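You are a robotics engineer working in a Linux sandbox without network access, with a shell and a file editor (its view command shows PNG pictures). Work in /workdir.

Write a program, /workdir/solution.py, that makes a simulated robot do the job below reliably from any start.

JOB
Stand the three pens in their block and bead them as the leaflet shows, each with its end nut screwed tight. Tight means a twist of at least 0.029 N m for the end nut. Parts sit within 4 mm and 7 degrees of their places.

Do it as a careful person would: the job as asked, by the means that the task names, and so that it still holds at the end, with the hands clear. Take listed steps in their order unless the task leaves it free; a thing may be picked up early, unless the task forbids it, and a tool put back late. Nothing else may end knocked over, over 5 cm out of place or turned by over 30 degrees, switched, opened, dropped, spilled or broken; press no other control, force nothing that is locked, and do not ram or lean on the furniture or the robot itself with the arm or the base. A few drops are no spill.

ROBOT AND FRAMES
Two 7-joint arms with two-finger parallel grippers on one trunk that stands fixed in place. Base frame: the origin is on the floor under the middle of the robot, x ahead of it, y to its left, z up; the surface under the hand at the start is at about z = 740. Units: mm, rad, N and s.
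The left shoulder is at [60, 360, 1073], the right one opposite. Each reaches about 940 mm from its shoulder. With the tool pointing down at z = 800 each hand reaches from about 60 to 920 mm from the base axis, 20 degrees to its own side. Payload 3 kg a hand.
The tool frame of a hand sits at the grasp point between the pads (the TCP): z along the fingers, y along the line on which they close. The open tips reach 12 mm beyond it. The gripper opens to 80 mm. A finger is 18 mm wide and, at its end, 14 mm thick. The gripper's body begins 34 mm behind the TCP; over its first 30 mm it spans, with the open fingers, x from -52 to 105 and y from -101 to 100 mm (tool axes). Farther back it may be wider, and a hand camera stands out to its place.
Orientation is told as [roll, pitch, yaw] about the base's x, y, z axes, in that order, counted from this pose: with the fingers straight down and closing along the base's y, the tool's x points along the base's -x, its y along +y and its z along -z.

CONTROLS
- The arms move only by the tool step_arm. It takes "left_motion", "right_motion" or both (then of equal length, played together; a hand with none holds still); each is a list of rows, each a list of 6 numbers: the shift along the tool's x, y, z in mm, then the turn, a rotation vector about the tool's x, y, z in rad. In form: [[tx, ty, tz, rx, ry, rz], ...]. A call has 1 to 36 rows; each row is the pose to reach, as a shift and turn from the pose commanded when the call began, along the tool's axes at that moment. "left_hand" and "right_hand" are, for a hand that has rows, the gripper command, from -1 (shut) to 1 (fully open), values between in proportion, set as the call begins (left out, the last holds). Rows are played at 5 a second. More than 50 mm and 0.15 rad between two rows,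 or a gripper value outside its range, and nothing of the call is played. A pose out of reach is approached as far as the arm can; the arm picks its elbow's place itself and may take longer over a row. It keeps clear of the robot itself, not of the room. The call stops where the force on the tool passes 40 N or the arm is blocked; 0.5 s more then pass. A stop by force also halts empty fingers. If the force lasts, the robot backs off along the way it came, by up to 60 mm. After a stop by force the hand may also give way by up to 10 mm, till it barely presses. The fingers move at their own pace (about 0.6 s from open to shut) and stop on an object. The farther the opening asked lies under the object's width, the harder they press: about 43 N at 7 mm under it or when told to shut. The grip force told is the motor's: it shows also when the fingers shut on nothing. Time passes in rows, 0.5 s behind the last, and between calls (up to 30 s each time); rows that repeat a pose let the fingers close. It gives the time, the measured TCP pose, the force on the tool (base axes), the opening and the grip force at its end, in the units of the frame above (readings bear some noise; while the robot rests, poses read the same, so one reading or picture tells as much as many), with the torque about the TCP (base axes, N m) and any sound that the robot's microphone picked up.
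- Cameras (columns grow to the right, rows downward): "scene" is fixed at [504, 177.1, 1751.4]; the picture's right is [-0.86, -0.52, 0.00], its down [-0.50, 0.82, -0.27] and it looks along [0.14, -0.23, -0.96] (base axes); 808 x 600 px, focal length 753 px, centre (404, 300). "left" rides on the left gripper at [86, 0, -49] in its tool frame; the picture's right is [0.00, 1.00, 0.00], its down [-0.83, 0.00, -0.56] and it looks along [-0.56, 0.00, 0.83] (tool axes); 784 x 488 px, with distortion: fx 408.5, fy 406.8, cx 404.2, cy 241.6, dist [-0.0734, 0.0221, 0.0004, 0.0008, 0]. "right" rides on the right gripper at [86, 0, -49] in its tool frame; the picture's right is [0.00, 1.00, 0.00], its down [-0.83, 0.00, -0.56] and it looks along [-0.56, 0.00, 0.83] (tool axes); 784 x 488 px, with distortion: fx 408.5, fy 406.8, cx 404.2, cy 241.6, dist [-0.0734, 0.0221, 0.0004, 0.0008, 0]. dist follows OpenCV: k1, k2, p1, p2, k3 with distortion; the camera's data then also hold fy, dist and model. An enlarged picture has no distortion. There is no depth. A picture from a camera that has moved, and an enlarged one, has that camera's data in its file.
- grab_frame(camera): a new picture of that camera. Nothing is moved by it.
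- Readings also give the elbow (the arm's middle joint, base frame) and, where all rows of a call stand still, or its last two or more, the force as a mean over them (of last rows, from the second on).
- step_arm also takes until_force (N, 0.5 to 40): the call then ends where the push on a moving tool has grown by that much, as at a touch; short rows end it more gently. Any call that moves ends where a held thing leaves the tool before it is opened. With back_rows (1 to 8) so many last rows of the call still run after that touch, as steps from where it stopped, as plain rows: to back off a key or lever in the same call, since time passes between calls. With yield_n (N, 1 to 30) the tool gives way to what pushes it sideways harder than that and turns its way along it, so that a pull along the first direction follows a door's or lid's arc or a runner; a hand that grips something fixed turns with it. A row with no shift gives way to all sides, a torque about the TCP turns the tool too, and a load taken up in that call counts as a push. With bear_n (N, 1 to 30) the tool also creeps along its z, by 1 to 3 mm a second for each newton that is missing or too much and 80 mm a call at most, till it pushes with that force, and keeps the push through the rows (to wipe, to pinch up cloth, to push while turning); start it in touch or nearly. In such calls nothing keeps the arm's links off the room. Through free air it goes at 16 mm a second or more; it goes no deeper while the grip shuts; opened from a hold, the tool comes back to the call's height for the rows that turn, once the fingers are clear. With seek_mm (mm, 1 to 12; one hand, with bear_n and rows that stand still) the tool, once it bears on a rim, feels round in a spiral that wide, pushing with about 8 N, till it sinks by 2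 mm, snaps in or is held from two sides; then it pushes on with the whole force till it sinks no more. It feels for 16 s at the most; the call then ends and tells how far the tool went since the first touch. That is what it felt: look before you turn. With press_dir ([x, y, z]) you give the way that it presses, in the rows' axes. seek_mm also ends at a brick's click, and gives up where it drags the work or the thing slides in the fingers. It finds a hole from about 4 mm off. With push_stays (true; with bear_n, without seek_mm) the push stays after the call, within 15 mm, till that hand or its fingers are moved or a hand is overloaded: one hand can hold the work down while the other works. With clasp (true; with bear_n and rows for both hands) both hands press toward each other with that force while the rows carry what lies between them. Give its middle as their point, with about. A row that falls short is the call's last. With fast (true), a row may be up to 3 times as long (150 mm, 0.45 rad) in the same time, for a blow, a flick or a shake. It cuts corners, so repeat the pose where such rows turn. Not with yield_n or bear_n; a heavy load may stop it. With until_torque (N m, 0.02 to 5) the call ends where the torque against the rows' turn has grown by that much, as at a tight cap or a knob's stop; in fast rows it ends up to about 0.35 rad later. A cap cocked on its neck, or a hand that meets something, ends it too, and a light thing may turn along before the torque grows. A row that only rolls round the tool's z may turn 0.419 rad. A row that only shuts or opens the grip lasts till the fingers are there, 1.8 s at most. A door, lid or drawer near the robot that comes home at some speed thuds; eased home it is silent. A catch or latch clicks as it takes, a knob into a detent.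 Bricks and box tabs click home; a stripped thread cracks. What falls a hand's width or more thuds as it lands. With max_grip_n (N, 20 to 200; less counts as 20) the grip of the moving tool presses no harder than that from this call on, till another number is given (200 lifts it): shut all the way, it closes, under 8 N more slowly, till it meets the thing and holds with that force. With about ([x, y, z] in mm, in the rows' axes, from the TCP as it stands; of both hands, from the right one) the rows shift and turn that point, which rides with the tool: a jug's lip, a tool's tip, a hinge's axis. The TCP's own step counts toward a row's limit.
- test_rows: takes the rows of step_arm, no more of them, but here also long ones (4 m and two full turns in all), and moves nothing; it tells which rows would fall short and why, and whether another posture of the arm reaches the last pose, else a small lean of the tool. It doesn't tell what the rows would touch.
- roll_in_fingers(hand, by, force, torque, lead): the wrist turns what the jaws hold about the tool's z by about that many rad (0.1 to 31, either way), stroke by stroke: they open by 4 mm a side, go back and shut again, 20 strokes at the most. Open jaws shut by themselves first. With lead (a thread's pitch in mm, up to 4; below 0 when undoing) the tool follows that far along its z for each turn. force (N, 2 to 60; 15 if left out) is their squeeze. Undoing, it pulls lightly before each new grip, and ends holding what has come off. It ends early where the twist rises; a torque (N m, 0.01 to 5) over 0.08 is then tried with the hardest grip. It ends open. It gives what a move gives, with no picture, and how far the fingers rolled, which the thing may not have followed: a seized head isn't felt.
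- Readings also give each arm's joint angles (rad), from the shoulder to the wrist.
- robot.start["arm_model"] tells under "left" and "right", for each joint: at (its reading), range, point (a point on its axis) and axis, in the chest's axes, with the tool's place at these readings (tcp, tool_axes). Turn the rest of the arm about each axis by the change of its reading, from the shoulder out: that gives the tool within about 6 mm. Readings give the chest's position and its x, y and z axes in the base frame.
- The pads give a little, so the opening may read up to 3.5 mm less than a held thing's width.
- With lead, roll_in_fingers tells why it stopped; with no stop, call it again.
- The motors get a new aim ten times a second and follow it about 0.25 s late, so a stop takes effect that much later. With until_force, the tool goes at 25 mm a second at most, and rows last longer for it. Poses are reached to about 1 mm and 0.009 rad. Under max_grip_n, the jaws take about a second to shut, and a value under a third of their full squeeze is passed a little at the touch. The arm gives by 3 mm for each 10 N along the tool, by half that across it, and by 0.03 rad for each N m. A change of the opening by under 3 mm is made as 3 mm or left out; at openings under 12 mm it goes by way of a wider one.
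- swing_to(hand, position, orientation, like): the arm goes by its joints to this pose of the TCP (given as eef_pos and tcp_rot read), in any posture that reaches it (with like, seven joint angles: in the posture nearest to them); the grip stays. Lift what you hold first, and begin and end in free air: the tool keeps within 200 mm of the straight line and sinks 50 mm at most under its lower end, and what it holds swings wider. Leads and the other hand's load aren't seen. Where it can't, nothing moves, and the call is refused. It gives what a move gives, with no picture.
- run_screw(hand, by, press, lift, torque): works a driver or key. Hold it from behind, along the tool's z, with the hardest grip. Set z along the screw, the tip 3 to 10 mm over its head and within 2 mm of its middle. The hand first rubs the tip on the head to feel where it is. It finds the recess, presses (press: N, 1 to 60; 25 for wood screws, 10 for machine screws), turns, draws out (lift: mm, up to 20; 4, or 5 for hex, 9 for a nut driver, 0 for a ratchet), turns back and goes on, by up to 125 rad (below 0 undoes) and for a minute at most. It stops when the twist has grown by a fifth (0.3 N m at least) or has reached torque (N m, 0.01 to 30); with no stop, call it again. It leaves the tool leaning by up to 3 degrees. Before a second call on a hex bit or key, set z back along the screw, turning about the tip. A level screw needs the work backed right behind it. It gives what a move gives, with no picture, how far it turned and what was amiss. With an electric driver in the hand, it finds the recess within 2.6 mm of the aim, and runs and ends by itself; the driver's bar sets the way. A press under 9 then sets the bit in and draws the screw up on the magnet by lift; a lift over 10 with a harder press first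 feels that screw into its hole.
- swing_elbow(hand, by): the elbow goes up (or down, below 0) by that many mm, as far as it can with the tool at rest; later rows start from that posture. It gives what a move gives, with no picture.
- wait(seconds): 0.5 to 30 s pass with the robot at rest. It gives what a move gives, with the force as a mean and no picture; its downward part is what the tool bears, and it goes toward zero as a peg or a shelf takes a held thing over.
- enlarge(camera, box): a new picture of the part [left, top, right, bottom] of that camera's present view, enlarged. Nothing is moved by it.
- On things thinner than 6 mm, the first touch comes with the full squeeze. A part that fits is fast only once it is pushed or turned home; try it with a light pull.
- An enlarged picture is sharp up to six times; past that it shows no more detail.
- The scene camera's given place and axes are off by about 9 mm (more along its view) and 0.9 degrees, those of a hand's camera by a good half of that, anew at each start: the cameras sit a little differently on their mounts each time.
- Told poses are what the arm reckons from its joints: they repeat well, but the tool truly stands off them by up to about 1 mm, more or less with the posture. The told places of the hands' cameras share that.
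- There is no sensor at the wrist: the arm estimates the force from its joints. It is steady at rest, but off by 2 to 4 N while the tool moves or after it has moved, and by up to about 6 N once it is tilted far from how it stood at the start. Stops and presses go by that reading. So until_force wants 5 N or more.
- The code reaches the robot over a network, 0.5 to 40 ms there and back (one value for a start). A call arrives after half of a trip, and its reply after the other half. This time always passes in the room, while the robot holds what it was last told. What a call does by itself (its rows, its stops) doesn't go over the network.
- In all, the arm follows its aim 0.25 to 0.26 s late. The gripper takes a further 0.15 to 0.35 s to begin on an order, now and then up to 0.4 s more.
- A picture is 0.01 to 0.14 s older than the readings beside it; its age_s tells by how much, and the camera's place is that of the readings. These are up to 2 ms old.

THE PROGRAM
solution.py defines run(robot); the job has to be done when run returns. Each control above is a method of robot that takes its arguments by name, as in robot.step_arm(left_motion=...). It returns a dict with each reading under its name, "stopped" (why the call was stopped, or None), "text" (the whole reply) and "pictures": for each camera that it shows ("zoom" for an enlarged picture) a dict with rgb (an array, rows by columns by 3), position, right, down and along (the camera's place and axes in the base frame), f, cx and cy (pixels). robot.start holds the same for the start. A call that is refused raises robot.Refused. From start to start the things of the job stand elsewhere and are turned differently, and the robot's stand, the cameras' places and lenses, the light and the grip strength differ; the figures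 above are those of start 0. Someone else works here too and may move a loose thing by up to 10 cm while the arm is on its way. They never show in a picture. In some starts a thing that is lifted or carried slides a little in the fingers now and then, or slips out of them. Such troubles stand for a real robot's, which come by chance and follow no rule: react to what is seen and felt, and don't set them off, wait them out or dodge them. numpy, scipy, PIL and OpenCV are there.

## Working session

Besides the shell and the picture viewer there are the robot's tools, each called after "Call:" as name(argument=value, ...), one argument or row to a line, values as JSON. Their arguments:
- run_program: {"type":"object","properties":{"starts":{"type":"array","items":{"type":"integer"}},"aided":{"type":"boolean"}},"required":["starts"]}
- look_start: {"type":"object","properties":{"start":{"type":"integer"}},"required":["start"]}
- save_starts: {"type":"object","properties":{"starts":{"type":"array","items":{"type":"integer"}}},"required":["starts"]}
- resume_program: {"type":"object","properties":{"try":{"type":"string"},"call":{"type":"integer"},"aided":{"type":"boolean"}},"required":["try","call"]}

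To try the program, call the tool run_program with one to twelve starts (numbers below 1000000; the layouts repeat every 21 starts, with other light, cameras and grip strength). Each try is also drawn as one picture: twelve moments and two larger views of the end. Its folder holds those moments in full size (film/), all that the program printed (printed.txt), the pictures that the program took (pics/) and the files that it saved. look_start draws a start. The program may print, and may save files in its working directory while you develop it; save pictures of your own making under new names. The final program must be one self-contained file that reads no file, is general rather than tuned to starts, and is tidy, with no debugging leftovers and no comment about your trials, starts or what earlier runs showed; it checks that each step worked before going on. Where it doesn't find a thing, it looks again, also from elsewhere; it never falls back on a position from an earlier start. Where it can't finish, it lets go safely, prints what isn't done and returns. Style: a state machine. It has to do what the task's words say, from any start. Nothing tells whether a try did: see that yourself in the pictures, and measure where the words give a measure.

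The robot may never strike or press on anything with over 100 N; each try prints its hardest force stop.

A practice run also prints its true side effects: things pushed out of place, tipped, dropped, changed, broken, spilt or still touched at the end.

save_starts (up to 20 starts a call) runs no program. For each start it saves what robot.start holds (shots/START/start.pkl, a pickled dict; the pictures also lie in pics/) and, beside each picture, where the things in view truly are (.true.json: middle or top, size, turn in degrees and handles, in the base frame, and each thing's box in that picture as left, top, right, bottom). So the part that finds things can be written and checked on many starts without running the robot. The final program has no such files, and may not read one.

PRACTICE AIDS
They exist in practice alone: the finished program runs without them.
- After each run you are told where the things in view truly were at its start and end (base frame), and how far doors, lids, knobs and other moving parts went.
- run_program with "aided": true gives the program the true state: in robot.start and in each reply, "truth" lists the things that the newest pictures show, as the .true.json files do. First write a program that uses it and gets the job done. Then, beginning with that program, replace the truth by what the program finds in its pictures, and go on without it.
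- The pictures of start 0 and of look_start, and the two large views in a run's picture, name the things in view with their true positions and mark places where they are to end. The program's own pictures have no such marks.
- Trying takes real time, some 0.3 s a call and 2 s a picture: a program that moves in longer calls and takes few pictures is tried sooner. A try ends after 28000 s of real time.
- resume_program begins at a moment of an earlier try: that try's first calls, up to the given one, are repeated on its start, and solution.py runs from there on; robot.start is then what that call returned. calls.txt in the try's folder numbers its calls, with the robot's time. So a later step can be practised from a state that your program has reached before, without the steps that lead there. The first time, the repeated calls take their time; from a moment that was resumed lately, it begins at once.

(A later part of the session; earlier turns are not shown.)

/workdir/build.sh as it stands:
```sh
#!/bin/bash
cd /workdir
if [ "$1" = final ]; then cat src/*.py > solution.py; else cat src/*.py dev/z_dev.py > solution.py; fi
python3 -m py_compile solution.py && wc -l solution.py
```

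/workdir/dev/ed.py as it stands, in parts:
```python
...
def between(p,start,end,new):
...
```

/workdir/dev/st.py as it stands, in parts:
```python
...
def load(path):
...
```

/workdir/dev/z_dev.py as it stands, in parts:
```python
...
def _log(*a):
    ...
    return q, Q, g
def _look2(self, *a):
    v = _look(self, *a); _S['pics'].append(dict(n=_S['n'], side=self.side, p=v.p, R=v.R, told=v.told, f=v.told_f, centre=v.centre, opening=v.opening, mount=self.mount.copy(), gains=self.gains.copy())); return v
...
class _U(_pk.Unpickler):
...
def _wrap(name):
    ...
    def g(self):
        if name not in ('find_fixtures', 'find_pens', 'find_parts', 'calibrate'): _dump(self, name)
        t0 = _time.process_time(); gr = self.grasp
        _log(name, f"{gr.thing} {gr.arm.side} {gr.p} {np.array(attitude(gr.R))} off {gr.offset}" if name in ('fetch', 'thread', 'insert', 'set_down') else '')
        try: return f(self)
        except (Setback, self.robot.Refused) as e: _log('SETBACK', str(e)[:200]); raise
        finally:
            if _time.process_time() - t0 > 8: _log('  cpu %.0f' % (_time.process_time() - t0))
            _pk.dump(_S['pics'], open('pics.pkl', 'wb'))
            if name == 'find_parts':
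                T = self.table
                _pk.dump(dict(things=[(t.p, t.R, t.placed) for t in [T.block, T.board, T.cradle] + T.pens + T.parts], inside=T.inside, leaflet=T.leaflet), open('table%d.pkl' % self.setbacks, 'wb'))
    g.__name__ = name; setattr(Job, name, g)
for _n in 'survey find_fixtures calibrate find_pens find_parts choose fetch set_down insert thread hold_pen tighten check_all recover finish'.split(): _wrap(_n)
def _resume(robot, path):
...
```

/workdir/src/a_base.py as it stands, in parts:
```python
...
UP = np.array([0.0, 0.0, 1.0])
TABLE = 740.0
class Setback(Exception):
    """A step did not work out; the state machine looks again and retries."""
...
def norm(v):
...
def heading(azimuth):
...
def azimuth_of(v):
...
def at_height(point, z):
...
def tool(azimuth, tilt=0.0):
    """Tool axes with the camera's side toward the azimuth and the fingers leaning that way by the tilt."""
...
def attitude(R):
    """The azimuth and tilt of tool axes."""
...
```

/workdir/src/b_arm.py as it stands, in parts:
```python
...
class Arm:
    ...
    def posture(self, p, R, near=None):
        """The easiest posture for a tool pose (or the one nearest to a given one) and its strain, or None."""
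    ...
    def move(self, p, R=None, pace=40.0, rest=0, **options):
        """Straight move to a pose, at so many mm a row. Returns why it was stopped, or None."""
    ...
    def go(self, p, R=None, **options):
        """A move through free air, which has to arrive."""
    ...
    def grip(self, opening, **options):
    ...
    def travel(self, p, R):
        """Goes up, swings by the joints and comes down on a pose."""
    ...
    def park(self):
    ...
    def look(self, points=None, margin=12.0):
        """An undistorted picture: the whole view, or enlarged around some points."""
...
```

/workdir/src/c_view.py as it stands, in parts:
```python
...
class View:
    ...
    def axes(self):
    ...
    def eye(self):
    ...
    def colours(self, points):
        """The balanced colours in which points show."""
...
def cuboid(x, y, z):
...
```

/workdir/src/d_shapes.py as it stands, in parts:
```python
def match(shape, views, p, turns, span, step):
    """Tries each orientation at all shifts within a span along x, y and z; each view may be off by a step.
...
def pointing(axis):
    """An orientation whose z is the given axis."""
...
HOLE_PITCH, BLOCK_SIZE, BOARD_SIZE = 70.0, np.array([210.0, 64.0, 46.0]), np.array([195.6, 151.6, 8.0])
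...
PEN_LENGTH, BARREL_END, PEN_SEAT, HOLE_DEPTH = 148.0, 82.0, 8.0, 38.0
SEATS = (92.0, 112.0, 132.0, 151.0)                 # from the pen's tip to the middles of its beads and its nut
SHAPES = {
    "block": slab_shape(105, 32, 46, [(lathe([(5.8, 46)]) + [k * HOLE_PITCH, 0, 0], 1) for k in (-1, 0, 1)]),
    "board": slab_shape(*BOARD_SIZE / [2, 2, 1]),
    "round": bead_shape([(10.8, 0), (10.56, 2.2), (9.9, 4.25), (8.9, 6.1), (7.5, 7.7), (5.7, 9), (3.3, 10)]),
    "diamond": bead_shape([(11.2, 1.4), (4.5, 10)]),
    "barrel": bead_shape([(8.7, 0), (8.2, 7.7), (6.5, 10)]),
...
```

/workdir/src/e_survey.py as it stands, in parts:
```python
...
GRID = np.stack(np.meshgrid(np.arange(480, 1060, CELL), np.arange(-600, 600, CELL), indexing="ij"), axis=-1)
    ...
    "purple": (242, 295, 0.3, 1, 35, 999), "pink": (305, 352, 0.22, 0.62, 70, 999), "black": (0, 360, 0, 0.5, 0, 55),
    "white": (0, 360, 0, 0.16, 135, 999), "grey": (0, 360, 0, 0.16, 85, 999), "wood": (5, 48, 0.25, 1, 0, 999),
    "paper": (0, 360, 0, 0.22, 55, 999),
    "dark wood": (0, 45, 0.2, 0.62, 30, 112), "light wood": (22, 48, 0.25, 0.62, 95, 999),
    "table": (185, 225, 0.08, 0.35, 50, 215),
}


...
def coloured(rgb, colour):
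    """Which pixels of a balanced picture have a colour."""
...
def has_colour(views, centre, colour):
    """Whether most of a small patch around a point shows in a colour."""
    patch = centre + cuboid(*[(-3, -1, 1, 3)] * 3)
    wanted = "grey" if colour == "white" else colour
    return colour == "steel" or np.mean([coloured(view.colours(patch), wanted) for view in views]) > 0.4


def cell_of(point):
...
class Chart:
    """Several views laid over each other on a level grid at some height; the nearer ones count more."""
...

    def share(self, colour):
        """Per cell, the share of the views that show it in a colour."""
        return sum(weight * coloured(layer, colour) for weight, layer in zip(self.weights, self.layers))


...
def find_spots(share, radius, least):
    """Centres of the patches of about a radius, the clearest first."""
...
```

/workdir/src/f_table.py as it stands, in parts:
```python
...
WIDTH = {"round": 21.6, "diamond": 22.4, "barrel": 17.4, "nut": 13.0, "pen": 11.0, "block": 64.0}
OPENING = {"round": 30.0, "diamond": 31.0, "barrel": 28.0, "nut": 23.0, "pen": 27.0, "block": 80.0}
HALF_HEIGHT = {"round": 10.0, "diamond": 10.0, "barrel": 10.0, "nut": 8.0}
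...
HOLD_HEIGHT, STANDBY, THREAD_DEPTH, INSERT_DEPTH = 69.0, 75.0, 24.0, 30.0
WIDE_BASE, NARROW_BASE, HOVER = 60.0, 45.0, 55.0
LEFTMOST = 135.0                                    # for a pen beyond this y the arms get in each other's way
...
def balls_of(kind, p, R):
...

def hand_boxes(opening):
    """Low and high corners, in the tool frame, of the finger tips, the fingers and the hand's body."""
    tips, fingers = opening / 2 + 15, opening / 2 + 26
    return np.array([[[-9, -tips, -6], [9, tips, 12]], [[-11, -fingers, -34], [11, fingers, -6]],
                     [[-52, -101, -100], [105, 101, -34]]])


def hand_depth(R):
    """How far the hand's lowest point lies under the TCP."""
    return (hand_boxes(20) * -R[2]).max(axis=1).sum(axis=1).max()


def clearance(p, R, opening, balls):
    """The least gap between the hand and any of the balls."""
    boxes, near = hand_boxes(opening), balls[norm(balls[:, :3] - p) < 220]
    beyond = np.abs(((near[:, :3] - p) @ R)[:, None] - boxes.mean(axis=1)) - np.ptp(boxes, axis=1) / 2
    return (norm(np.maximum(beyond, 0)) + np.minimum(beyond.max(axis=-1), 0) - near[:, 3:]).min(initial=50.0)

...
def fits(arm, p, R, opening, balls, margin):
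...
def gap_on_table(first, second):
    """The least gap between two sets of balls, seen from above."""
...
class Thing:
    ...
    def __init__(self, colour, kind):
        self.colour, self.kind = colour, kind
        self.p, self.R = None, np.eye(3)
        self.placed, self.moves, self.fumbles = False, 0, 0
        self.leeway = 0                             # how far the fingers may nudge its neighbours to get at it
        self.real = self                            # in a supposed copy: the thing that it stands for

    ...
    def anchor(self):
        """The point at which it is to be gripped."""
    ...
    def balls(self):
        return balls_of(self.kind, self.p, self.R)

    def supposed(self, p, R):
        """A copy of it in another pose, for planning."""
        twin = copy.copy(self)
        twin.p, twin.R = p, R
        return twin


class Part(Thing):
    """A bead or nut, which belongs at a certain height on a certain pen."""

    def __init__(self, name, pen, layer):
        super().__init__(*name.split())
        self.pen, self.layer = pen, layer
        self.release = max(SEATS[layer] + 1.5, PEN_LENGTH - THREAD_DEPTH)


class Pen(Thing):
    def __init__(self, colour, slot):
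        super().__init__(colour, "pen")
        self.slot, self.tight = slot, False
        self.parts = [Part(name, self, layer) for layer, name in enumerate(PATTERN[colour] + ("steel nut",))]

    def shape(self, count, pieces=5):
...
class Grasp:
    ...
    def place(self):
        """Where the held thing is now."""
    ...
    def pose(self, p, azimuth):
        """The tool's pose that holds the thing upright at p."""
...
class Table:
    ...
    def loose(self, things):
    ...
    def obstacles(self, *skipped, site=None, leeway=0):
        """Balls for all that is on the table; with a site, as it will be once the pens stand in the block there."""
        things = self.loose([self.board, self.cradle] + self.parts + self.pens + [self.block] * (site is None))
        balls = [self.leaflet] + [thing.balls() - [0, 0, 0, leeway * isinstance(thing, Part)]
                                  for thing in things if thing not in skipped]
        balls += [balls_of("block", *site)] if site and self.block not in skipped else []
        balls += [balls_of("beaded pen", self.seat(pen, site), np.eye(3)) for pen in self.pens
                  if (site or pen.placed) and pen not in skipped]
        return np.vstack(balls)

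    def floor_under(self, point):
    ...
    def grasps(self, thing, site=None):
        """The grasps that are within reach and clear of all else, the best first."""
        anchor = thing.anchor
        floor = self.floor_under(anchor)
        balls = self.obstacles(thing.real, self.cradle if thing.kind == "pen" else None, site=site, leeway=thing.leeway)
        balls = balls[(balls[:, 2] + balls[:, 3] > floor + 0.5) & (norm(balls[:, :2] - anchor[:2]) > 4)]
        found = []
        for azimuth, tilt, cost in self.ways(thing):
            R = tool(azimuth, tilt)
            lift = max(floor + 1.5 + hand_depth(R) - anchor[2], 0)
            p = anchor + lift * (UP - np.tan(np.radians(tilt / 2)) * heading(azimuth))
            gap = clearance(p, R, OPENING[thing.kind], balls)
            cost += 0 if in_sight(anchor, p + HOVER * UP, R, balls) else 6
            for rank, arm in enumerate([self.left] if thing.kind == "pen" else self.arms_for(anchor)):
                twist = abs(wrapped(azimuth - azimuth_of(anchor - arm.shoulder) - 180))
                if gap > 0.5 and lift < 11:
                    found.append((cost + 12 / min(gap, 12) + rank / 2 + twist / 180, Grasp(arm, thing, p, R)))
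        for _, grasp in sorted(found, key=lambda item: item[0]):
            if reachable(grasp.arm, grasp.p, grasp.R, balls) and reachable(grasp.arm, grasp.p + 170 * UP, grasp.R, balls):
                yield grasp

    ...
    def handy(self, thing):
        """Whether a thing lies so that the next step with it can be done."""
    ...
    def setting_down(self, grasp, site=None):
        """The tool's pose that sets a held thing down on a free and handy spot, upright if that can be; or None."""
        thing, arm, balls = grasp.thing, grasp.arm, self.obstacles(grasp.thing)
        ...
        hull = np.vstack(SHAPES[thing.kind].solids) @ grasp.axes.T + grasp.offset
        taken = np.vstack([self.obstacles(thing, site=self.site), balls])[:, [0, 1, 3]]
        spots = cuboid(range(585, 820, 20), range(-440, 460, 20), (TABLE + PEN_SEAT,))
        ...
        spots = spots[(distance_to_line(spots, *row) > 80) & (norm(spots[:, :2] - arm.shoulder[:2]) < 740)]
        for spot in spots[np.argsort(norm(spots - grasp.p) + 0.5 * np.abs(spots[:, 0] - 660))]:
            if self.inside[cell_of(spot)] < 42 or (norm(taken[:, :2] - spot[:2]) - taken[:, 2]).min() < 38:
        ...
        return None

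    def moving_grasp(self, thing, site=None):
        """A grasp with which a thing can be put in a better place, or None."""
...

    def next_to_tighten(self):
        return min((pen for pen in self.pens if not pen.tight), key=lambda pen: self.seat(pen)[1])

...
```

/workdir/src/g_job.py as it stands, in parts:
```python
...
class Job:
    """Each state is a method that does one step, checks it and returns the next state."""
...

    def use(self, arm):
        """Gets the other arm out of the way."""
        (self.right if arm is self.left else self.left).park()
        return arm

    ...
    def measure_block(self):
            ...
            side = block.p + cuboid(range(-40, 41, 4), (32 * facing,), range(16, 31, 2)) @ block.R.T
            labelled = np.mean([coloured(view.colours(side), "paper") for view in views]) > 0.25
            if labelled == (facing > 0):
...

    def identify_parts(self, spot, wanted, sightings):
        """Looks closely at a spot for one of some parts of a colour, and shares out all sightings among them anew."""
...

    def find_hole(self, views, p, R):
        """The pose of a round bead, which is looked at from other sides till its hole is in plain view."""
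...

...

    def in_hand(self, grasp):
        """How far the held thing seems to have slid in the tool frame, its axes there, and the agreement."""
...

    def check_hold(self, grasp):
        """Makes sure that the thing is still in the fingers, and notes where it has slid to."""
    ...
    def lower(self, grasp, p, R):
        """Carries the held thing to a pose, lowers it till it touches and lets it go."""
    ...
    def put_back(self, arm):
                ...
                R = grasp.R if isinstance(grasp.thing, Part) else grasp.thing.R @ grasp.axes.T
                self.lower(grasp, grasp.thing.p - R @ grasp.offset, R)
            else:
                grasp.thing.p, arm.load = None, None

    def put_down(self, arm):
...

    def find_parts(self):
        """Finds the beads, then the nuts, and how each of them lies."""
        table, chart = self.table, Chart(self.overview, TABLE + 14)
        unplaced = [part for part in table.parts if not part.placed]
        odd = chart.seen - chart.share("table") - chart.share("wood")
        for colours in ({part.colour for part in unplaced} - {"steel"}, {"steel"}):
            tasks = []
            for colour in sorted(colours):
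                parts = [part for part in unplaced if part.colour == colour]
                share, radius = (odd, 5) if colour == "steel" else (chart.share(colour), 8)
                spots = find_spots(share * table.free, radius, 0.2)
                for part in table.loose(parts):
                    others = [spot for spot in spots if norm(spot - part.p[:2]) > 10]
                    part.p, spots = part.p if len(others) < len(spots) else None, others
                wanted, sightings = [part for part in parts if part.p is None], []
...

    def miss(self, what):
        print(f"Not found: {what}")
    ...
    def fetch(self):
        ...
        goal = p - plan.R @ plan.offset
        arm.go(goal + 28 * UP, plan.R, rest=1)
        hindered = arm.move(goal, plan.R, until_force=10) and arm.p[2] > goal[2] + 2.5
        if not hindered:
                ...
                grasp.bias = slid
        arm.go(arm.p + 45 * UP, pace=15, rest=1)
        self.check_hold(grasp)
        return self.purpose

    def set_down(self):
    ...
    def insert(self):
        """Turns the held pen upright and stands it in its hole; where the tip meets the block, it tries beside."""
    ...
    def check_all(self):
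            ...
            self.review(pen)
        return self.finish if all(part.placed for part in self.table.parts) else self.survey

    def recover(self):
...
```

```bash
cd /workdir && ls runs/029_start7; tail -5 runs/029_start7/dev_log.txt | cut -c1-200; for s in 0 4 8 15 18 3 16; do echo "== $s"; grep "SETBACK\|seek\|SOUND\|NOTE\| off left\| off right\|REFUSED\|cpu" runs/029_start$s/dev_log.txt | grep -v "no way to take" | cut -c1-210 | head -8; done
```

```text
dev_log.txt
pics
pics.pkl
printed.txt
solution.py
states
table0.pkl
table1.pkl
[692 1309s]   cpu 1223
[692 1309s] choose 
[692 1309s] SETBACK there is no way to take hold of the next thing
[692 1309s]   cpu 1170
[692 1309s] recover 
== 0
[109 157s]   cpu 8
[185 259s]   cpu 33
[191 272s] SETBACK the green round bead is not where it was
[380 537s]   seek ["left joints allow a turn about the tool's z of: [2.967, -3.142]", 'the left tool went since the first touch: [-1.5, -0.2, -22.0]', 'stopped in row 3 (left hand): it sank and bears again, or 
[456 639s]   REFUSED swing_to it found no way there; nothing moved [ 657.8  -59.6 1020. ]
[457 639s]   REFUSED swing_to it found no way there; nothing moved [ 595.3  -91.1 1020. ]
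[458 639s]   REFUSED swing_to it found no way there; nothing moved [ 560. -200. 1050.]
== 4
[193 263s]   cpu 34
[213 292s]   REFUSED swing_to it found no way there; nothing moved [ 765.  140. 1020.]
[214 292s]   REFUSED swing_to it found no way there; nothing moved [ 698.2  160.9 1020. ]
[216 295s]   REFUSED swing_to it found no way there; nothing moved [ 560.  200. 1050.]
[457 638s]   seek ["left joints allow a turn about the tool's z of: [3.142, -2.967]", 'the left tool went since the first touch: [0.3, 0.5, -22.1]', 'stopped in row 3 (left hand): it sank and bears again, or is
[610 830s] SETBACK the purple barrel bead is not where it was
[1698 2538s]   cpu 9
[1725 2585s]   cpu 9
== 8
[189 254s]   cpu 34
[223 301s] SETBACK the steel nut is not where it was
== 15
[191 275s]   cpu 36
[303 451s]   seek ["left joints allow a turn about the tool's z of: [4.363, -2.793]", 'the left tool went since the first touch: [-0.3, -0.1, -0.9]'] [669.9 106.8 804.3]
[305 454s]   off left [595.7  96.7 804.2] by [-1.5 -1.2 -4. ] way [-74.3 -10.3   0. ] {'pace': 20} q4 2.21 ['left_ft_force: [0.1, 3.9, 0.0]']
[338 514s]   seek ["left joints allow a turn about the tool's z of: [3.491, -2.967]", 'the left tool went since the first touch: [0.3, -0.2, -0.2]'] [681.3  38.3 804.4]
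[340 518s]   off left [606.9  27.8 804.3] by [ 1.  -0.8 -2.8] way [-74.3 -10.6   0. ] {'pace': 20} q4 2.05 ['left_ft_force: [2.5, 2.6, 1.4]']
[885 1234s]   cpu 8
== 18
[196 277s]   cpu 36
== 3
[137 197s]   off left [ 480.  480. 1050.] by [-2.   0.9 -2.7] way [-152.8  362.   115. ] {'rest': 1} q4 2.47 ['left_ft_force: [2.1, -0.3, 1.2]']
[179 251s]   cpu 34
[209 296s] SETBACK the steel nut is not where it was
[442 628s]   seek ["left joints allow a turn about the tool's z of: [3.316, -2.967]", 'the left tool went since the first touch: [-1.0, -1.1, -22.1]', 'stopped in row 3 (left hand): it sank and bears again, or 
[479 694s]   seek ["left joints allow a turn about the tool's z of: [3.491, -2.793]", 'the left tool went since the first touch: [0.4, -0.1, -0.7]'] [598.2 -35.9 805.2]
[481 698s]   off left [523.3 -36.  805.2] by [ 2.5 -0.4 -3.3] way [-75.    0.1   0. ] {'pace': 20} q4 2.11 ['left_ft_force: [1.1, 1.7, 3.5]']
== 16
[185 253s]   cpu 34
[311 423s]   seek ["left joints allow a turn about the tool's z of: [3.84, -2.269]", 'the left tool went since the first touch: [1.0, 0.3, -22.1]', 'stopped in row 3 (left hand): it sank and bears again, or is 
[828 1202s]   REFUSED swing_to it found no way there; nothing moved [ 480.  480. 1050.]
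```

```bash
cd /workdir && grep -n "^\[[0-9]* [0-9]*s\] [a-zA-Z]\|cpu" runs/029_start7/dev_log.txt | cut -c1-150 | head -70; cat runs/029_start7/printed.txt
```

```text
1:[0 0s] survey 
2:[15 16s] find_fixtures 
3:[15 16s] calibrate 
6:[86 116s] find_fixtures 
7:[86 116s] find_pens 
17:[109 154s] find_parts 
48:[189 273s]   cpu 36
49:[189 273s] choose 
50:[189 273s] fetch red diamond bead right [604.9 -13.1 753.5] [210.   0.] off [0.  0.  1.6]
55:[200 289s] set_down red diamond bead right [604.4 -13.4 753.5] [209.8  -0. ] off [-0.3  0.   1.6]
58:[211 302s] choose 
59:[211 302s] fetch purple barrel bead left [576.7 120.3 753.5] [165.   0.] off [0.  0.  3.1]
64:[226 324s] set_down purple barrel bead left [575.1 120.  753.6] [165.3   0.1] off [-0.2  0.   3.2]
67:[238 339s] choose 
68:[238 339s] fetch yellow round bead left [597.6  51.3 753.5] [150.   0.] off [0.  0.  3.1]
73:[250 355s] set_down yellow round bead left [596.6  51.7 753.4] [150.1  -0.2] off [0.1 0.  2.9]
77:[261 367s] choose 
78:[261 367s] fetch steel nut right [717.2 -44.9 761.5] [172.   0.] off [0.  0.  5.6]
83:[276 389s] set_down steel nut right [717.3 -45.5 761.6] [171.9   0.1] off [-0.1  0.   5.7]
84:[276 389s] SETBACK there is no room for the steel nut
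85:[276 389s]   cpu 84
86:[276 389s] recover 
87:[287 434s] survey 
88:[303 452s] find_fixtures 
89:[303 452s] find_pens 
99:[321 484s]   cpu 10
100:[321 484s] find_parts 
101:[321 484s] choose 
102:[321 484s]   cpu 531
103:[321 484s] fetch pen block left [765.7 200.6 774.9] [122.6   0. ] off [ 0.  0. 36.]
107:[331 526s] set_down pen block left [764.7 199.3 774.8] [122.5  -0.1] off [ 0.8  0.  35.7]
110:[343 542s] choose 
111:[343 542s]   cpu 755
112:[343 542s] fetch pink pen left [751.4 419.4 763.1] [  0.6 -11.7] off [-55.5  -0.   14.7]
117:[355 589s] insert pink pen left [753.7 419.1 763.1] [  0.4 -11.6] off [-55.8   0.2  15.8]
124:[375 612s] choose 
125:[375 612s]   cpu 578
126:[375 612s] fetch teal pen left [753.4 368.1 763.1] [  0.6 -11.8] off [-55.3   0.   15.8]
131:[388 658s] insert teal pen left [754.3 369.8 762.9] [  0.5 -11.8] off [-55.9   0.   15.6]
139:[410 682s] choose 
140:[410 682s]   cpu 577
141:[410 682s] fetch black pen left [748.2 469.4 763. ] [  0.6 -11.1] off [-55.3   0.   16.1]
146:[423 728s] insert black pen left [752.1 471.  762.7] [  1.  -10.9] off [-55.2  -0.5  15.3]
157:[445 757s] choose 
158:[445 757s]   cpu 433
159:[445 757s] fetch white round bead right [ 599.4 -137.7  755.1] [240. -12.] off [ 0.4 -0.   3.5]
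164:[460 805s] thread white round bead right [ 599.9 -138.   754.9] [239.9 -12.2] off [0.6 0.  3.2]
168:[475 821s] choose 
169:[475 821s]   cpu 691
170:[475 821s] fetch blue barrel bead right [ 817.  -272.6  753.5] [180.   0.] off [0.  0.  2.3]
175:[486 864s] thread blue barrel bead right [ 816.3 -272.3  753.8] [179.7   0. ] off [-0.5  0.   2.6]
179:[501 880s] choose 
180:[501 880s]   cpu 807
181:[501 880s] fetch orange round bead right [ 658.7 -257.6  753.5] [195.   0.] off [0.  0.  2.1]
186:[511 921s] thread orange round bead right [ 659.  -257.9  753.5] [194.9  -0.1] off [0.4 0.  2. ]
190:[525 938s] choose 
191:[525 938s]   cpu 769
192:[525 938s] fetch red diamond bead right [ 586.3 -200.   753.5] [180.   0.] off [0.  0.  2.3]
197:[536 980s] thread red diamond bead right [ 585.9 -199.1  753.7] [179.8   0.1] off [0.1 0.  2.5]
201:[550 996s] choose 
202:[550 996s]   cpu 603
203:[550 996s] fetch white diamond bead left [622.6 159.4 755.1] [ 90. -12.] off [0.5 0.  4.5]
208:[565 1046s] thread white diamond bead left [623.1 160.5 755.1] [ 89.9 -12.1] off [0.6 0.  4.5]
212:[580 1062s] choose 
213:[580 1062s]   cpu 590
214:[580 1062s] fetch purple barrel bead left [685.9 122.1 755.1] [ 45. -12.] off [0.5 0.  4.7]
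219:[593 1108s] thread purple barrel bead left [686.8 123.  755.5] [ 45.  -12.1] off [0.9 0.  5. ]
223:[609 1126s] choose 
224:[609 1126s]   cpu 910
225:[609 1126s] fetch yellow round bead left [686.3  59.2 755.1] [ 15. -12.] off [0.5 0.  4.8]
Setback in set_down: there is no room for the steel nut
The pink pen stands.
The teal pen stands.
The black pen stands.
The white round bead is on the pink pen.
The blue barrel bead is on the teal pen.
The orange round bead is on the black pen.
The red diamond bead is on the pink pen.
The white diamond bead is on the teal pen.
The purple barrel bead is on the black pen.
The yellow round bead is on the pink pen.
The green round bead is on the teal pen.
The pink diamond bead is on the black pen.
Setback in choose: there is no way to take hold of the next thing
```

```bash
cd /workdir && python3 dev/lg.py 029_7 160 290 'nut|SETB' 170 | head -24; cat > /tmp/c.py <<'E'
import sys,time; sys.path.insert(0,'dev')
from st import *
job=load('runs/029_start7/states/276_set_down.pkl'); T=job.table; g=job.grasp
print(T.board.p, azimuth_of(T.board.R[:,0]), T.site)
t=g.thing; print(t.p,t.axis,g.axes,g.offset,g.upright_tilt,g.righting_tilt, (t.p-T.board.p)@T.board.R)
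for g2 in list(T.grasps(t))[:12]: print(g2.arm.side,np.array(attitude(g2.R)).round(),g2.righting_tilt,g2.axes[:,2])
E
python3 /tmp/c.py
```

```text
[177 260s] loc 2 [717.2 -44.9 755.9] mv [-0.3 -0.3 0.3] axis [-99 13.9 -0] 0.77 | end nut err [0.2 0.1 1.9] t 90 
[177 260s] rec nut [717.2 -44.9 755.9] mv [-2.8 -0.9 2.9] axis [-99 13.9 -0] 0.77 | end nut err [0.2 0.1 1.9] t 90 
[183 267s] loc 2 [725.1 -136.6 758] mv [0.1 -0.1 -0.3] up 0.74 | end nut err [0.1 0.4 2] t 0 
[183 267s] rec nut [725.1 -136.6 758] mv [-2.9 1.4 5] up 0.74 | end nut err [0.1 0.4 2] t 0 
[189 273s] loc 2 [769.5 -190.2 757.9] mv [0 -0.1 -0.1] up 0.81 | end nut err [0.5 -0.2 1.9] t 0 
[189 273s] rec nut [769.5 -190.2 757.9] mv [-4.5 1.8 4.9] up 0.81 | end nut err [0.5 -0.2 1.9] t 0 
[261 367s] fetch steel nut right [717.2 -44.9 761.5] [172 0] off [0 0 5.6] 
[269 382s] loc 1 [717.4 -45.6 755.9] mv [0.1 -0.7 -0] axis [-99 13.9 -0] 0.60 | end nut err [0.4 -0.6 1.9] t 90 
[274 387s] loc 1 [717.3 -45.5 755.6] mv [0 0 -0.3] axis [-98.8 13.9 -6.3] 0.94 | end nut err [0.3 0.5 1.6] t 90 
[276 389s] loc 1 [717.3 -45.5 800.1] mv [0 0 0] axis [-98.9 13.9 -5.7] 0.65 | end nut err [0.3 0.5 1.1] t 90 
[276 389s] set_down steel nut right [717.3 -45.5 761.6] [171.9 0.1] off [-0.1 0 5.7] 
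[276 389s] SETBACK there is no room for the steel nut 
[ 729.13 -112.65  740.  ] 83.37709442499319 (array([600.,  26., 740.]), array([[-0.,  1.,  0.],
       [-1., -0.,  0.],
       [ 0.,  0.,  1.]]))
[717.36 -45.58 755.87] [-0.99  0.14 -0.  ] [[ 0.06 -0.01  1.  ]
 [ 0.17  0.99 -0.  ]
 [-0.98  0.17  0.06]] [-0.08  0.    5.73] 93.38562087120118 None [65.27 19.43 15.87]
right [172.   0.] None [1. 0. 0.]
left [172.   0.] None [1. 0. 0.]
right [-8.  0.] None [-1. -0.  0.]
left [-8.  0.] None [-1. -0.  0.]
right [172.  12.] None [0.98 0.   0.21]
right [172. -12.] None [ 0.98  0.   -0.21]
right [ -8. -12.] None [-0.98 -0.    0.21]
left [172. -12.] None [ 0.98  0.   -0.21]
right [-8. 12.] None [-0.98 -0.   -0.21]
left [-8. 12.] None [-0.98 -0.   -0.21]
right [202.   0.] None [0.87 0.5  0.  ]
right [187.   0.] None [0.97 0.26 0.  ]
```

```bash
cd /workdir && ls -l --time-style=full-iso -t runs/029_start7/states | head -4 | cut -c24-; ls -l --time-style=full-iso runs/029_start7/ | cut -c24-
```

```text
t 28277 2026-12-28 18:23:34.871305597 +0000 692_recover.pkl
t 28275 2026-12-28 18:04:04.543843425 +0000 692_choose.pkl
t 28297 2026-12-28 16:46:03.135305597 +0000 676_thread.pkl

t  26947 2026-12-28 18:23:34.871305597 +0000 dev_log.txt
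t  12288 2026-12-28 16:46:27.521959774 +0000 pics
t  87787 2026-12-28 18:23:34.867021335 +0000 pics.pkl
t    565 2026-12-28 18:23:34.867305597 +0000 printed.txt
t  91785 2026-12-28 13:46:22.504558177 +0000 solution.py
t   4096 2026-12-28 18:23:34.867305597 +0000 states
t 702495 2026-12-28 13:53:17.955489016 +0000 table0.pkl
t 702559 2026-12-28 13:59:53.039439287 +0000 table1.pkl
```

```bash
cd /workdir && cat dev/plan_test.py; ls dev; ls runs/*/table0.pkl | sed 's/runs.//;s/.table0.pkl//' | tr '\n' ' '
```

```text
import sys; sys.path.insert(0,'/workdir/dev')
from off import *
import time
L=pickle.load(open('/workdir/dev/layouts.pkl','rb'))
def build(l,rng):
    J=Job(FakeRobot); T=J.table; D=L[l]; c=lambda k:np.array(D[k]['centre'],float)
    T.inside=depth_in((GRID[...,0]>560)&(GRID[...,1]>-490)&(GRID[...,1]<560))
    T.block.p=at_height(c('pen block'),740); T.block.R=turn(UP*np.radians(D['pen block']['yaw']))
    N=[k for k in D if k.startswith('nut')]; up=[k for k in N if D[k]['tilt']<3]
    pair=[(a,b) for a in up for b in up if a<b and abs(norm(c(a)-c(b))-48)<3]
    if pair: a,b=pair[0]; T.board.p=at_height((c(a)+c(b))/2,740); T.board.R=turn(UP*np.radians(azimuth_of(c(a)-c(b))))
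    else: T.board.p=np.array([786,-144,740.]); T.board.R=turn(UP*np.pi/2)
    tips=[]
    for pen in T.pens:
        a=heading(D[pen.colour+' pen']['yaw']+90); pen.p=c(pen.colour+' pen')-74*a; pen.R=pointing(a); tips.append(pen.p)
    T.cradle.p=at_height(np.mean(tips,0)+50*a,740); T.cradle.R=turn(UP*np.radians(azimuth_of(a)+90))
    for part in T.parts:
        k=N.pop() if part.kind=='nut' else str(part); part.p=c(k); t=min(D[k]['tilt'],180-D[k]['tilt'])
        if t>3: part.R=pointing(heading(rng.uniform(0,360))*np.sin(np.radians(t))+np.cos(np.radians(t))*UP)
        if part.kind=='nut' and t>3: part.p[2]=754.5 if part.p[2]>750 else 746.5
    T.leaflet=np.array([[x,y,740+min(3*(x-970),270),6] for x in range(976,1060,12) for y in range(-200,300,12)],float)
    return J
for l in (map(int,sys.argv[1:]) if sys.argv[1:] else range(21)):
    rng=np.random.default_rng(l); J=build(l,rng); T=J.table; out=[]; t0=time.time()
    try:
        for n in range(40):
            st=J.choose()
            if st.__name__!='fetch': break
            g=J.grasp; th=g.thing; az,tilt=attitude(g.R); th.moves+=1; pur=J.purpose.__name__
            if pur=='set_down':
                p,R=T.setting_down(g); th.p,th.R=p+R@g.offset,R@g.axes; res=np.degrees(np.arccos(min(abs(th.axis[2]),1)))
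                if th.kind=='block': th.p[2]=740; out.append('BLOCK->%s/%.0f'%(th.p[:2].round(),T.approach()))
                else:
                    out.append('mv %s %s t%.0f>%.0f r%.0f'%(str(th)[:8],g.arm.side[0],tilt,attitude(R)[1],res))
                    if res<24: th.R=np.eye(3); th.p[2]=740+HALF_HEIGHT[th.kind]
                    elif th.kind!='nut' and th.axis[2]<0: th.R=pointing(-th.axis)
            else:
                th.placed=True
                if th.kind=='pen': th.p,th.R=T.seat(th),np.eye(3)
                out.append('%s%s'%(g.arm.side[0],'%.0f'%tilt if abs(tilt)>1 else ''))
    except Setback as e: out.append('SETBACK '+str(e))
    print(l,' '.join(out),'%.0fs'%(time.time()-t0))
687_tighten.pkl
colstat.pkl
colstat.py
data.py
e1.py
e10.py
e2.py
e3.py
e4.py
e5.py
e6.py
e7.py
e8.py
e9.py
e9head.py
ed.py
kin.py
l.py
layouts.pkl
lg.py
lib0.py
maps.py
mounts.pkl
mounts2.pkl
off.py
plan_test.py
resume.txt
rv.py
sheet.py
show.py
st.py
st2.py
t1.py
t2.py
t3.py
t4.py
t5.py
t6.py
v0.py
v1.py
z_dev.py
018_start2 018_start3 020_start2 020_start3 020_start5 020_start6 025_start11 025_start14 025_start16 025_start19 025_start2 025_start3 027_start10 027_start11 027_start13 027_start14 027_start16 027_start2 027_start20 027_start3 029_start0 029_start1 029_start15 029_start16 029_start17 029_start18 029_start3 029_start4 029_start7 029_start8 
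```

```bash
cd /workdir && cp -r src /tmp/src_029 && python3 - <<'E'
import sys; sys.path.insert(0,'dev'); from ed import *
# colours
sub(E,'''    "white": (0, 360, 0, 0.16, 135, 999), "grey": (0, 360, 0, 0.16, 85, 999), "wood": (5, 48, 0.25, 1, 0, 999),
    "paper": (0, 360, 0, 0.22, 55, 999),
    "dark wood": (0, 45, 0.2, 0.62, 30, 112), "light wood": (22, 48, 0.25, 0.62, 95, 999),
    "table": (185, 225, 0.08, 0.35, 50, 215),
}
''','''    "white": (0, 360, 0, 0.16, 135, 999), "pale": (0, 360, 0, 0.22, 45, 999), "dark": (0, 360, 0, 1, 0, 60),
    "wood": (5, 48, 0.25, 1, 0, 999), "dark wood": (0, 45, 0.2, 0.62, 30, 112),
    "light wood": (22, 48, 0.25, 0.62, 95, 999), "table": (185, 225, 0.08, 0.35, 50, 215),
}
''')
sub(E,'''    wanted = "grey" if colour == "white" else colour
''','''    wanted = {"white": "pale", "black": "dark"}.get(colour, colour)      # allows for shade and reflections
''')
sub(G,'"paper") for view','"pale") for view')
# planner
between(F,'def hand_boxes','def hand_depth','''def hand_boxes(opening):
    """Low and high corners, in the tool frame, of the finger tips, the fingers and the hand's body."""
    tips, fingers = opening / 2 + 15, opening / 2 + 26
    return np.array([[[-9, -tips, -6], [9, tips, 12]], [[-11, -fingers, -34], [11, fingers, -6]],
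                     [[-52, -101, -100], [105, 101, -34]]])


def balls_around(arm):
    """Balls that cover an arm as it stands, with some room to spare."""
    hand = np.vstack([cuboid((0,), (-20, 0, 20), (-20, 0)),
                      cuboid(range(-36, 90, 25), range(-85, 86, 17), range(-125, -49, 25))])
    links = arm.links(arm.p, arm.R, arm.posture(arm.p, arm.R, arm.joints)[0])
    return np.vstack([np.insert(arm.p + hand @ arm.R.T, 3, 30, axis=1)]
                     + [np.insert(np.linspace(*link, 9), 3, 65, axis=1) for link in links])


''')
sub(F,'''[0, 0, 0, leeway * isinstance(thing, Part)]''','''[0, 0, 0, leeway * (thing.kind not in ("block", "pen"))]''')
sub(F,'''        balls = balls[(balls[:, 2] + balls[:, 3] > floor + 0.5) & (norm(balls[:, :2] - anchor[:2]) > 4)]
        found = []
''','''        balls = balls[balls[:, 2] + balls[:, 3] > floor + 0.5]
        found, near = [], norm(balls[:, :3] - anchor) < 25
''')
sub(F,'''            gap = clearance(p, R, OPENING[thing.kind], balls)
''','''            between = near & (np.abs((balls[:, :3] - p) @ R[:, 1]) + balls[:, 3] < WIDTH[thing.kind] / 2)
            gap = clearance(p, R, OPENING[thing.kind], balls[~between])
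''')
between(F,'        for spot in spots[np.argsort(norm(spots - grasp.p) + 0.5','    def moving_grasp','''        spots = spots[[self.inside[cell_of(spot)] > 42 and gap_on_table(np.r_[spot, 0][None], taken) > 38
                       for spot in spots]]
        spots = spots[np.argsort(norm(spots - grasp.p) + 0.5 * np.abs(spots[:, 0] - 660))]
        while len(spots):
            for turned in sorted(range(-150, 181, 30), key=abs):
                R = tool(attitude(grasp.R)[0] + turned, tilt)
                p = at_height(spots[0], TABLE + max(hand_depth(R) + 1.0, 0.4 - (hull @ R[2]).min()))
                twin = thing.settled(p + R @ grasp.offset, R @ grasp.axes, righted)
                if gap_on_table(twin.balls(), balls) > 20 and fits(arm, p, R, grasp.opening, balls, 5):
                    if self.handy(twin):
                        return p, R
                    if righted:
                        break
            spots = spots[norm(spots - spots[0]) > 50]
        return None

''')
sub(F,"taken = np.vstack([self.obstacles(thing, site=self.site), balls])[:, [0, 1, 3]]","taken = np.vstack([self.obstacles(thing, site=self.site), balls])")
between(F,'    def supposed','class Part','''

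''')
sub(F,'''        return balls_of(self.kind, self.p, self.R)

''','''        return balls_of(self.kind, self.p, self.R)
''')
sub(F,'''        self.release = max(SEATS[layer] + 1.5, PEN_LENGTH - THREAD_DEPTH)
''','''        self.release = max(SEATS[layer] + 1.5, PEN_LENGTH - THREAD_DEPTH)

    def settled(self, p, R, standing):
        """A copy of it, for planning, as it comes to rest on the table after it is let go in a pose."""
        twin = copy.copy(self)
        twin.p = at_height(p, TABLE + (HALF_HEIGHT[self.kind] if standing else WIDTH[self.kind] / 2))
        twin.R = np.eye(3) if standing else pointing(heading(azimuth_of(R[:, 2]))) if self.kind == "nut" else R
        return twin
''')
sub(F,"# in a supposed copy: the thing that it stands for","# in a copy made for planning: the thing that it stands for")
sub(F,'''    def next_to_tighten(self):''','''    def pressing_pose(self, arm, helper):
        """A pose in which the helper's finger tips hold the board down, as near to the other hand as can be."""
        balls = np.vstack([self.obstacles(), balls_around(arm)])
        balls = balls[balls[:, 2] + balls[:, 3] > TABLE + BOARD_SIZE[2] + 0.5]
        spots = self.board.p + cuboid(range(-84, 85, 12), range(-60, 61, 12), BOARD_SIZE[2:]) @ self.board.R.T
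        turns = [tool(azimuth, tilt) for tilt in (0, 20, -20, 35) for azimuth in range(0, 360, 20)]
        for spot, R in itertools.product(spots[np.argsort(norm(spots - arm.p))], turns):
            p = spot + hand_depth(R) * UP
            if all(fits(helper, p + rise * UP, R, 0, balls, 2) for rise in range(0, 261, 52)):
                return p, R
        raise Setback("there is no room to hold the board down")

    def next_to_tighten(self):''')
sub(F,"WIDE_BASE, NARROW_BASE, HOVER = 60.0, 45.0, 55.0","WIDE_BASE, NARROW_BASE, HOVER, LIFT = 60.0, 45.0, 55.0, 30.0")
# job
sub(G,'''    def use(self, arm):
        """Gets the other arm out of the way."""
        (self.right if arm is self.left else self.left).park()
''','''    def other(self, arm):
        return self.right if arm is self.left else self.left

    def use(self, arm):
        """Gets the other arm out of the way."""
        self.other(arm).park()
''')
between(G,'    def find_parts(self):','    def miss(','''    def find_parts(self):
        """Finds the beads by their colours, then the nuts and any bead in the shade as things that stand out."""
        chart, unplaced = Chart(self.overview, TABLE + 14), [part for part in self.table.parts if not part.placed]
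        beads, odd = [part for part in unplaced if part.kind != "nut"], chart.seen - chart.share("table", "wood")
        self.search(beads, chart.share, 8)
        self.search([part for part in unplaced if part.kind == "nut"], lambda colour: odd, 5)
        self.search([bead for bead in beads if bead.p is None], lambda colour: odd, 8)
        missing = [f"the {part}" for part in unplaced if part.p is None]
        if missing:
            return self.miss(", ".join(missing))
        self.misses = 0
        return self.choose

''')
sub(G,'''    def find_hole(self''','''    def search(self, parts, share_of, radius):
        """Keeps those parts that still show at their places, and looks closely at the other spots for the rest."""
        table, tasks = self.table, []
        for colour in sorted({part.colour for part in parts}):
            alike = [part for part in parts if part.colour == colour]
            spots = find_spots(share_of(colour) * table.free, radius, 0.2)
            for part in table.loose(alike):
                others = [spot for spot in spots if norm(spot - part.p[:2]) > 10]
                part.p, spots = part.p if len(others) < len(spots) else None, others
            wanted, sightings = [part for part in alike if part.p is None], []
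            tasks += [(max(rank + 1 - len(wanted), 0), -spot[1], spot, wanted, sightings)
                      for rank, spot in enumerate(spots)]
        for _, _, spot, wanted, sightings in sorted(tasks, key=lambda task: task[:2]):
            known = [part.p[:2] for part in table.loose(parts)]
            if any(part.p is None for part in wanted) and all(norm(spot - place) > 14 for place in known):
                self.identify_parts(at_height(spot, TABLE + 13), wanted, sightings)
        for part in table.loose(parts):
            table.free &= norm(GRID - part.p[:2]) > 15

    def find_hole(self''')
sub(E,'''    def share(self, colour):
        """Per cell, the share of the views that show it in a colour."""
        return sum(weight * coloured(layer, colour) for weight, layer in zip(self.weights, self.layers))''','''    def share(self, *colours):
        """Per cell, the share of the views that show it in one of some colours."""
        return sum(weight * coloured(layer, colour)
                   for weight, layer in zip(self.weights, self.layers) for colour in colours)''')
sub(G,'''        arm.go(goal + 28 * UP, plan.R, rest=1)
''','''        arm.go(goal + LIFT * UP, plan.R, rest=1)
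        plan.board_agreement = self.board_agreement(arm, p) if isinstance(thing, Part) else 0
''')
sub(G,'''        arm.go(arm.p + 45 * UP, pace=15, rest=1)
        self.check_hold(grasp)
        return self.purpose
''','''        arm.go(goal + LIFT * UP, pace=15, rest=1)
        if plan.board_agreement > 0.3 and self.board_agreement(arm, p) < 0.6 * plan.board_agreement:
            return self.pull_off
        self.check_hold(grasp)
        return self.purpose

    def pull_off(self):
        """The board has come up with the held part: the other hand holds it down while the part is pulled off."""
        grasp, arm, helper = self.grasp, self.grasp.arm, self.other(self.grasp.arm)
        arm.move(grasp.p, grasp.R, until_force=7, pace=5)
        p, R = self.table.pressing_pose(arm, helper)
        helper.grip(0)
        helper.travel(p + 20 * UP, R)
        helper.move(p - 8 * UP, R, until_force=15, pace=2)
        arm.move(grasp.p + LIFT * UP, grasp.R, pace=2, rest=1)
        helper.park()
        helper.grip(80)
        if self.board_agreement(arm, grasp.p) < 0.3:
            raise Setback(f"the {grasp.thing} sticks to the board")
        self.check_hold(grasp)
        return self.purpose
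''')
sub(G,'''        plan.board_agreement = self.board_agreement(arm, p) if isinstance(thing, Part) else 0
''','''        on_board = isinstance(thing, Part) and self.table.floor_under(p) > TABLE
        board_before = self.board_agreement(arm) if on_board else 0
''')
sub(G,"if plan.board_agreement > 0.3 and self.board_agreement(arm, p) < 0.6 * plan.board_agreement:","if board_before > 0.3 and self.board_agreement(arm) < 0.6 * board_before:")
sub(G,"self.board_agreement(arm, grasp.p)","self.board_agreement(arm)")
sub(G,'''    def in_hand(self, grasp):''','''    def board_agreement(self, arm):
        """How well the board shows in its place."""
        return match(SHAPES["board"], [arm.look()], self.table.board.p, [self.table.board.R], (3, 3, 0), 1.0)[2]

    def in_hand(self, grasp):''')
sub(G,'''                self.lower(grasp, grasp.thing.p - R @ grasp.offset, R)
            else:
                grasp.thing.p, arm.load = None, None
''','''                self.lower(grasp, grasp.thing.p - R @ grasp.offset, R)
            grasp.thing.p, arm.load = None, None
''')
sub(G,'''        return self.finish if all(part.placed for part in self.table.parts) else self.survey
''','''        if not all(part.placed for part in self.table.parts):
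            raise Setback("not all of the parts show on the pens")
        return self.finish
''')
sub(Z,"choose fetch set_down","choose fetch pull_off set_down")
sub(Z,'''def _look2(''','''_ba = Job.board_agreement
def _ba2(self, arm):
    g = _ba(self, arm); _log('  board %.2f' % g); return g
Job.board_agreement = _ba2
import signal as _sig
class _Slow(BaseException): pass
def _look2(''')
sub(Z,'''            if _time.process_time() - t0 > 8: _log('  cpu %.0f' % (_time.process_time() - t0))
''','''            if _time.process_time() - t0 > 8: _log('  cpu %.0f' % (_time.process_time() - t0))
            if _time.process_time() > 1200: raise RuntimeError('too slow')
''')
sub(Z,'''import signal as _sig
class _Slow(BaseException): pass
''','')
E
./build.sh; sed -n '/def balls(self)/,/^class Pen/p' src/f_table.py
```

```text
1833 solution.py
    def balls(self):
        return balls_of(self.kind, self.p, self.R)


class Part(Thing):
    """A bead or nut, which belongs at a certain height on a certain pen."""

    def __init__(self, name, pen, layer):
        super().__init__(*name.split())
        self.pen, self.layer = pen, layer
        self.release = max(SEATS[layer] + 1.5, PEN_LENGTH - THREAD_DEPTH)

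    def settled(self, p, R, standing):
        """A copy of it, for planning, as it comes to rest on the table after it is let go in a pose."""
        twin = copy.copy(self)
        twin.p = at_height(p, TABLE + (HALF_HEIGHT[self.kind] if standing else WIDTH[self.kind] / 2))
        twin.R = np.eye(3) if standing else pointing(heading(azimuth_of(R[:, 2]))) if self.kind == "nut" else R
        return twin


class Pen(Thing):
```

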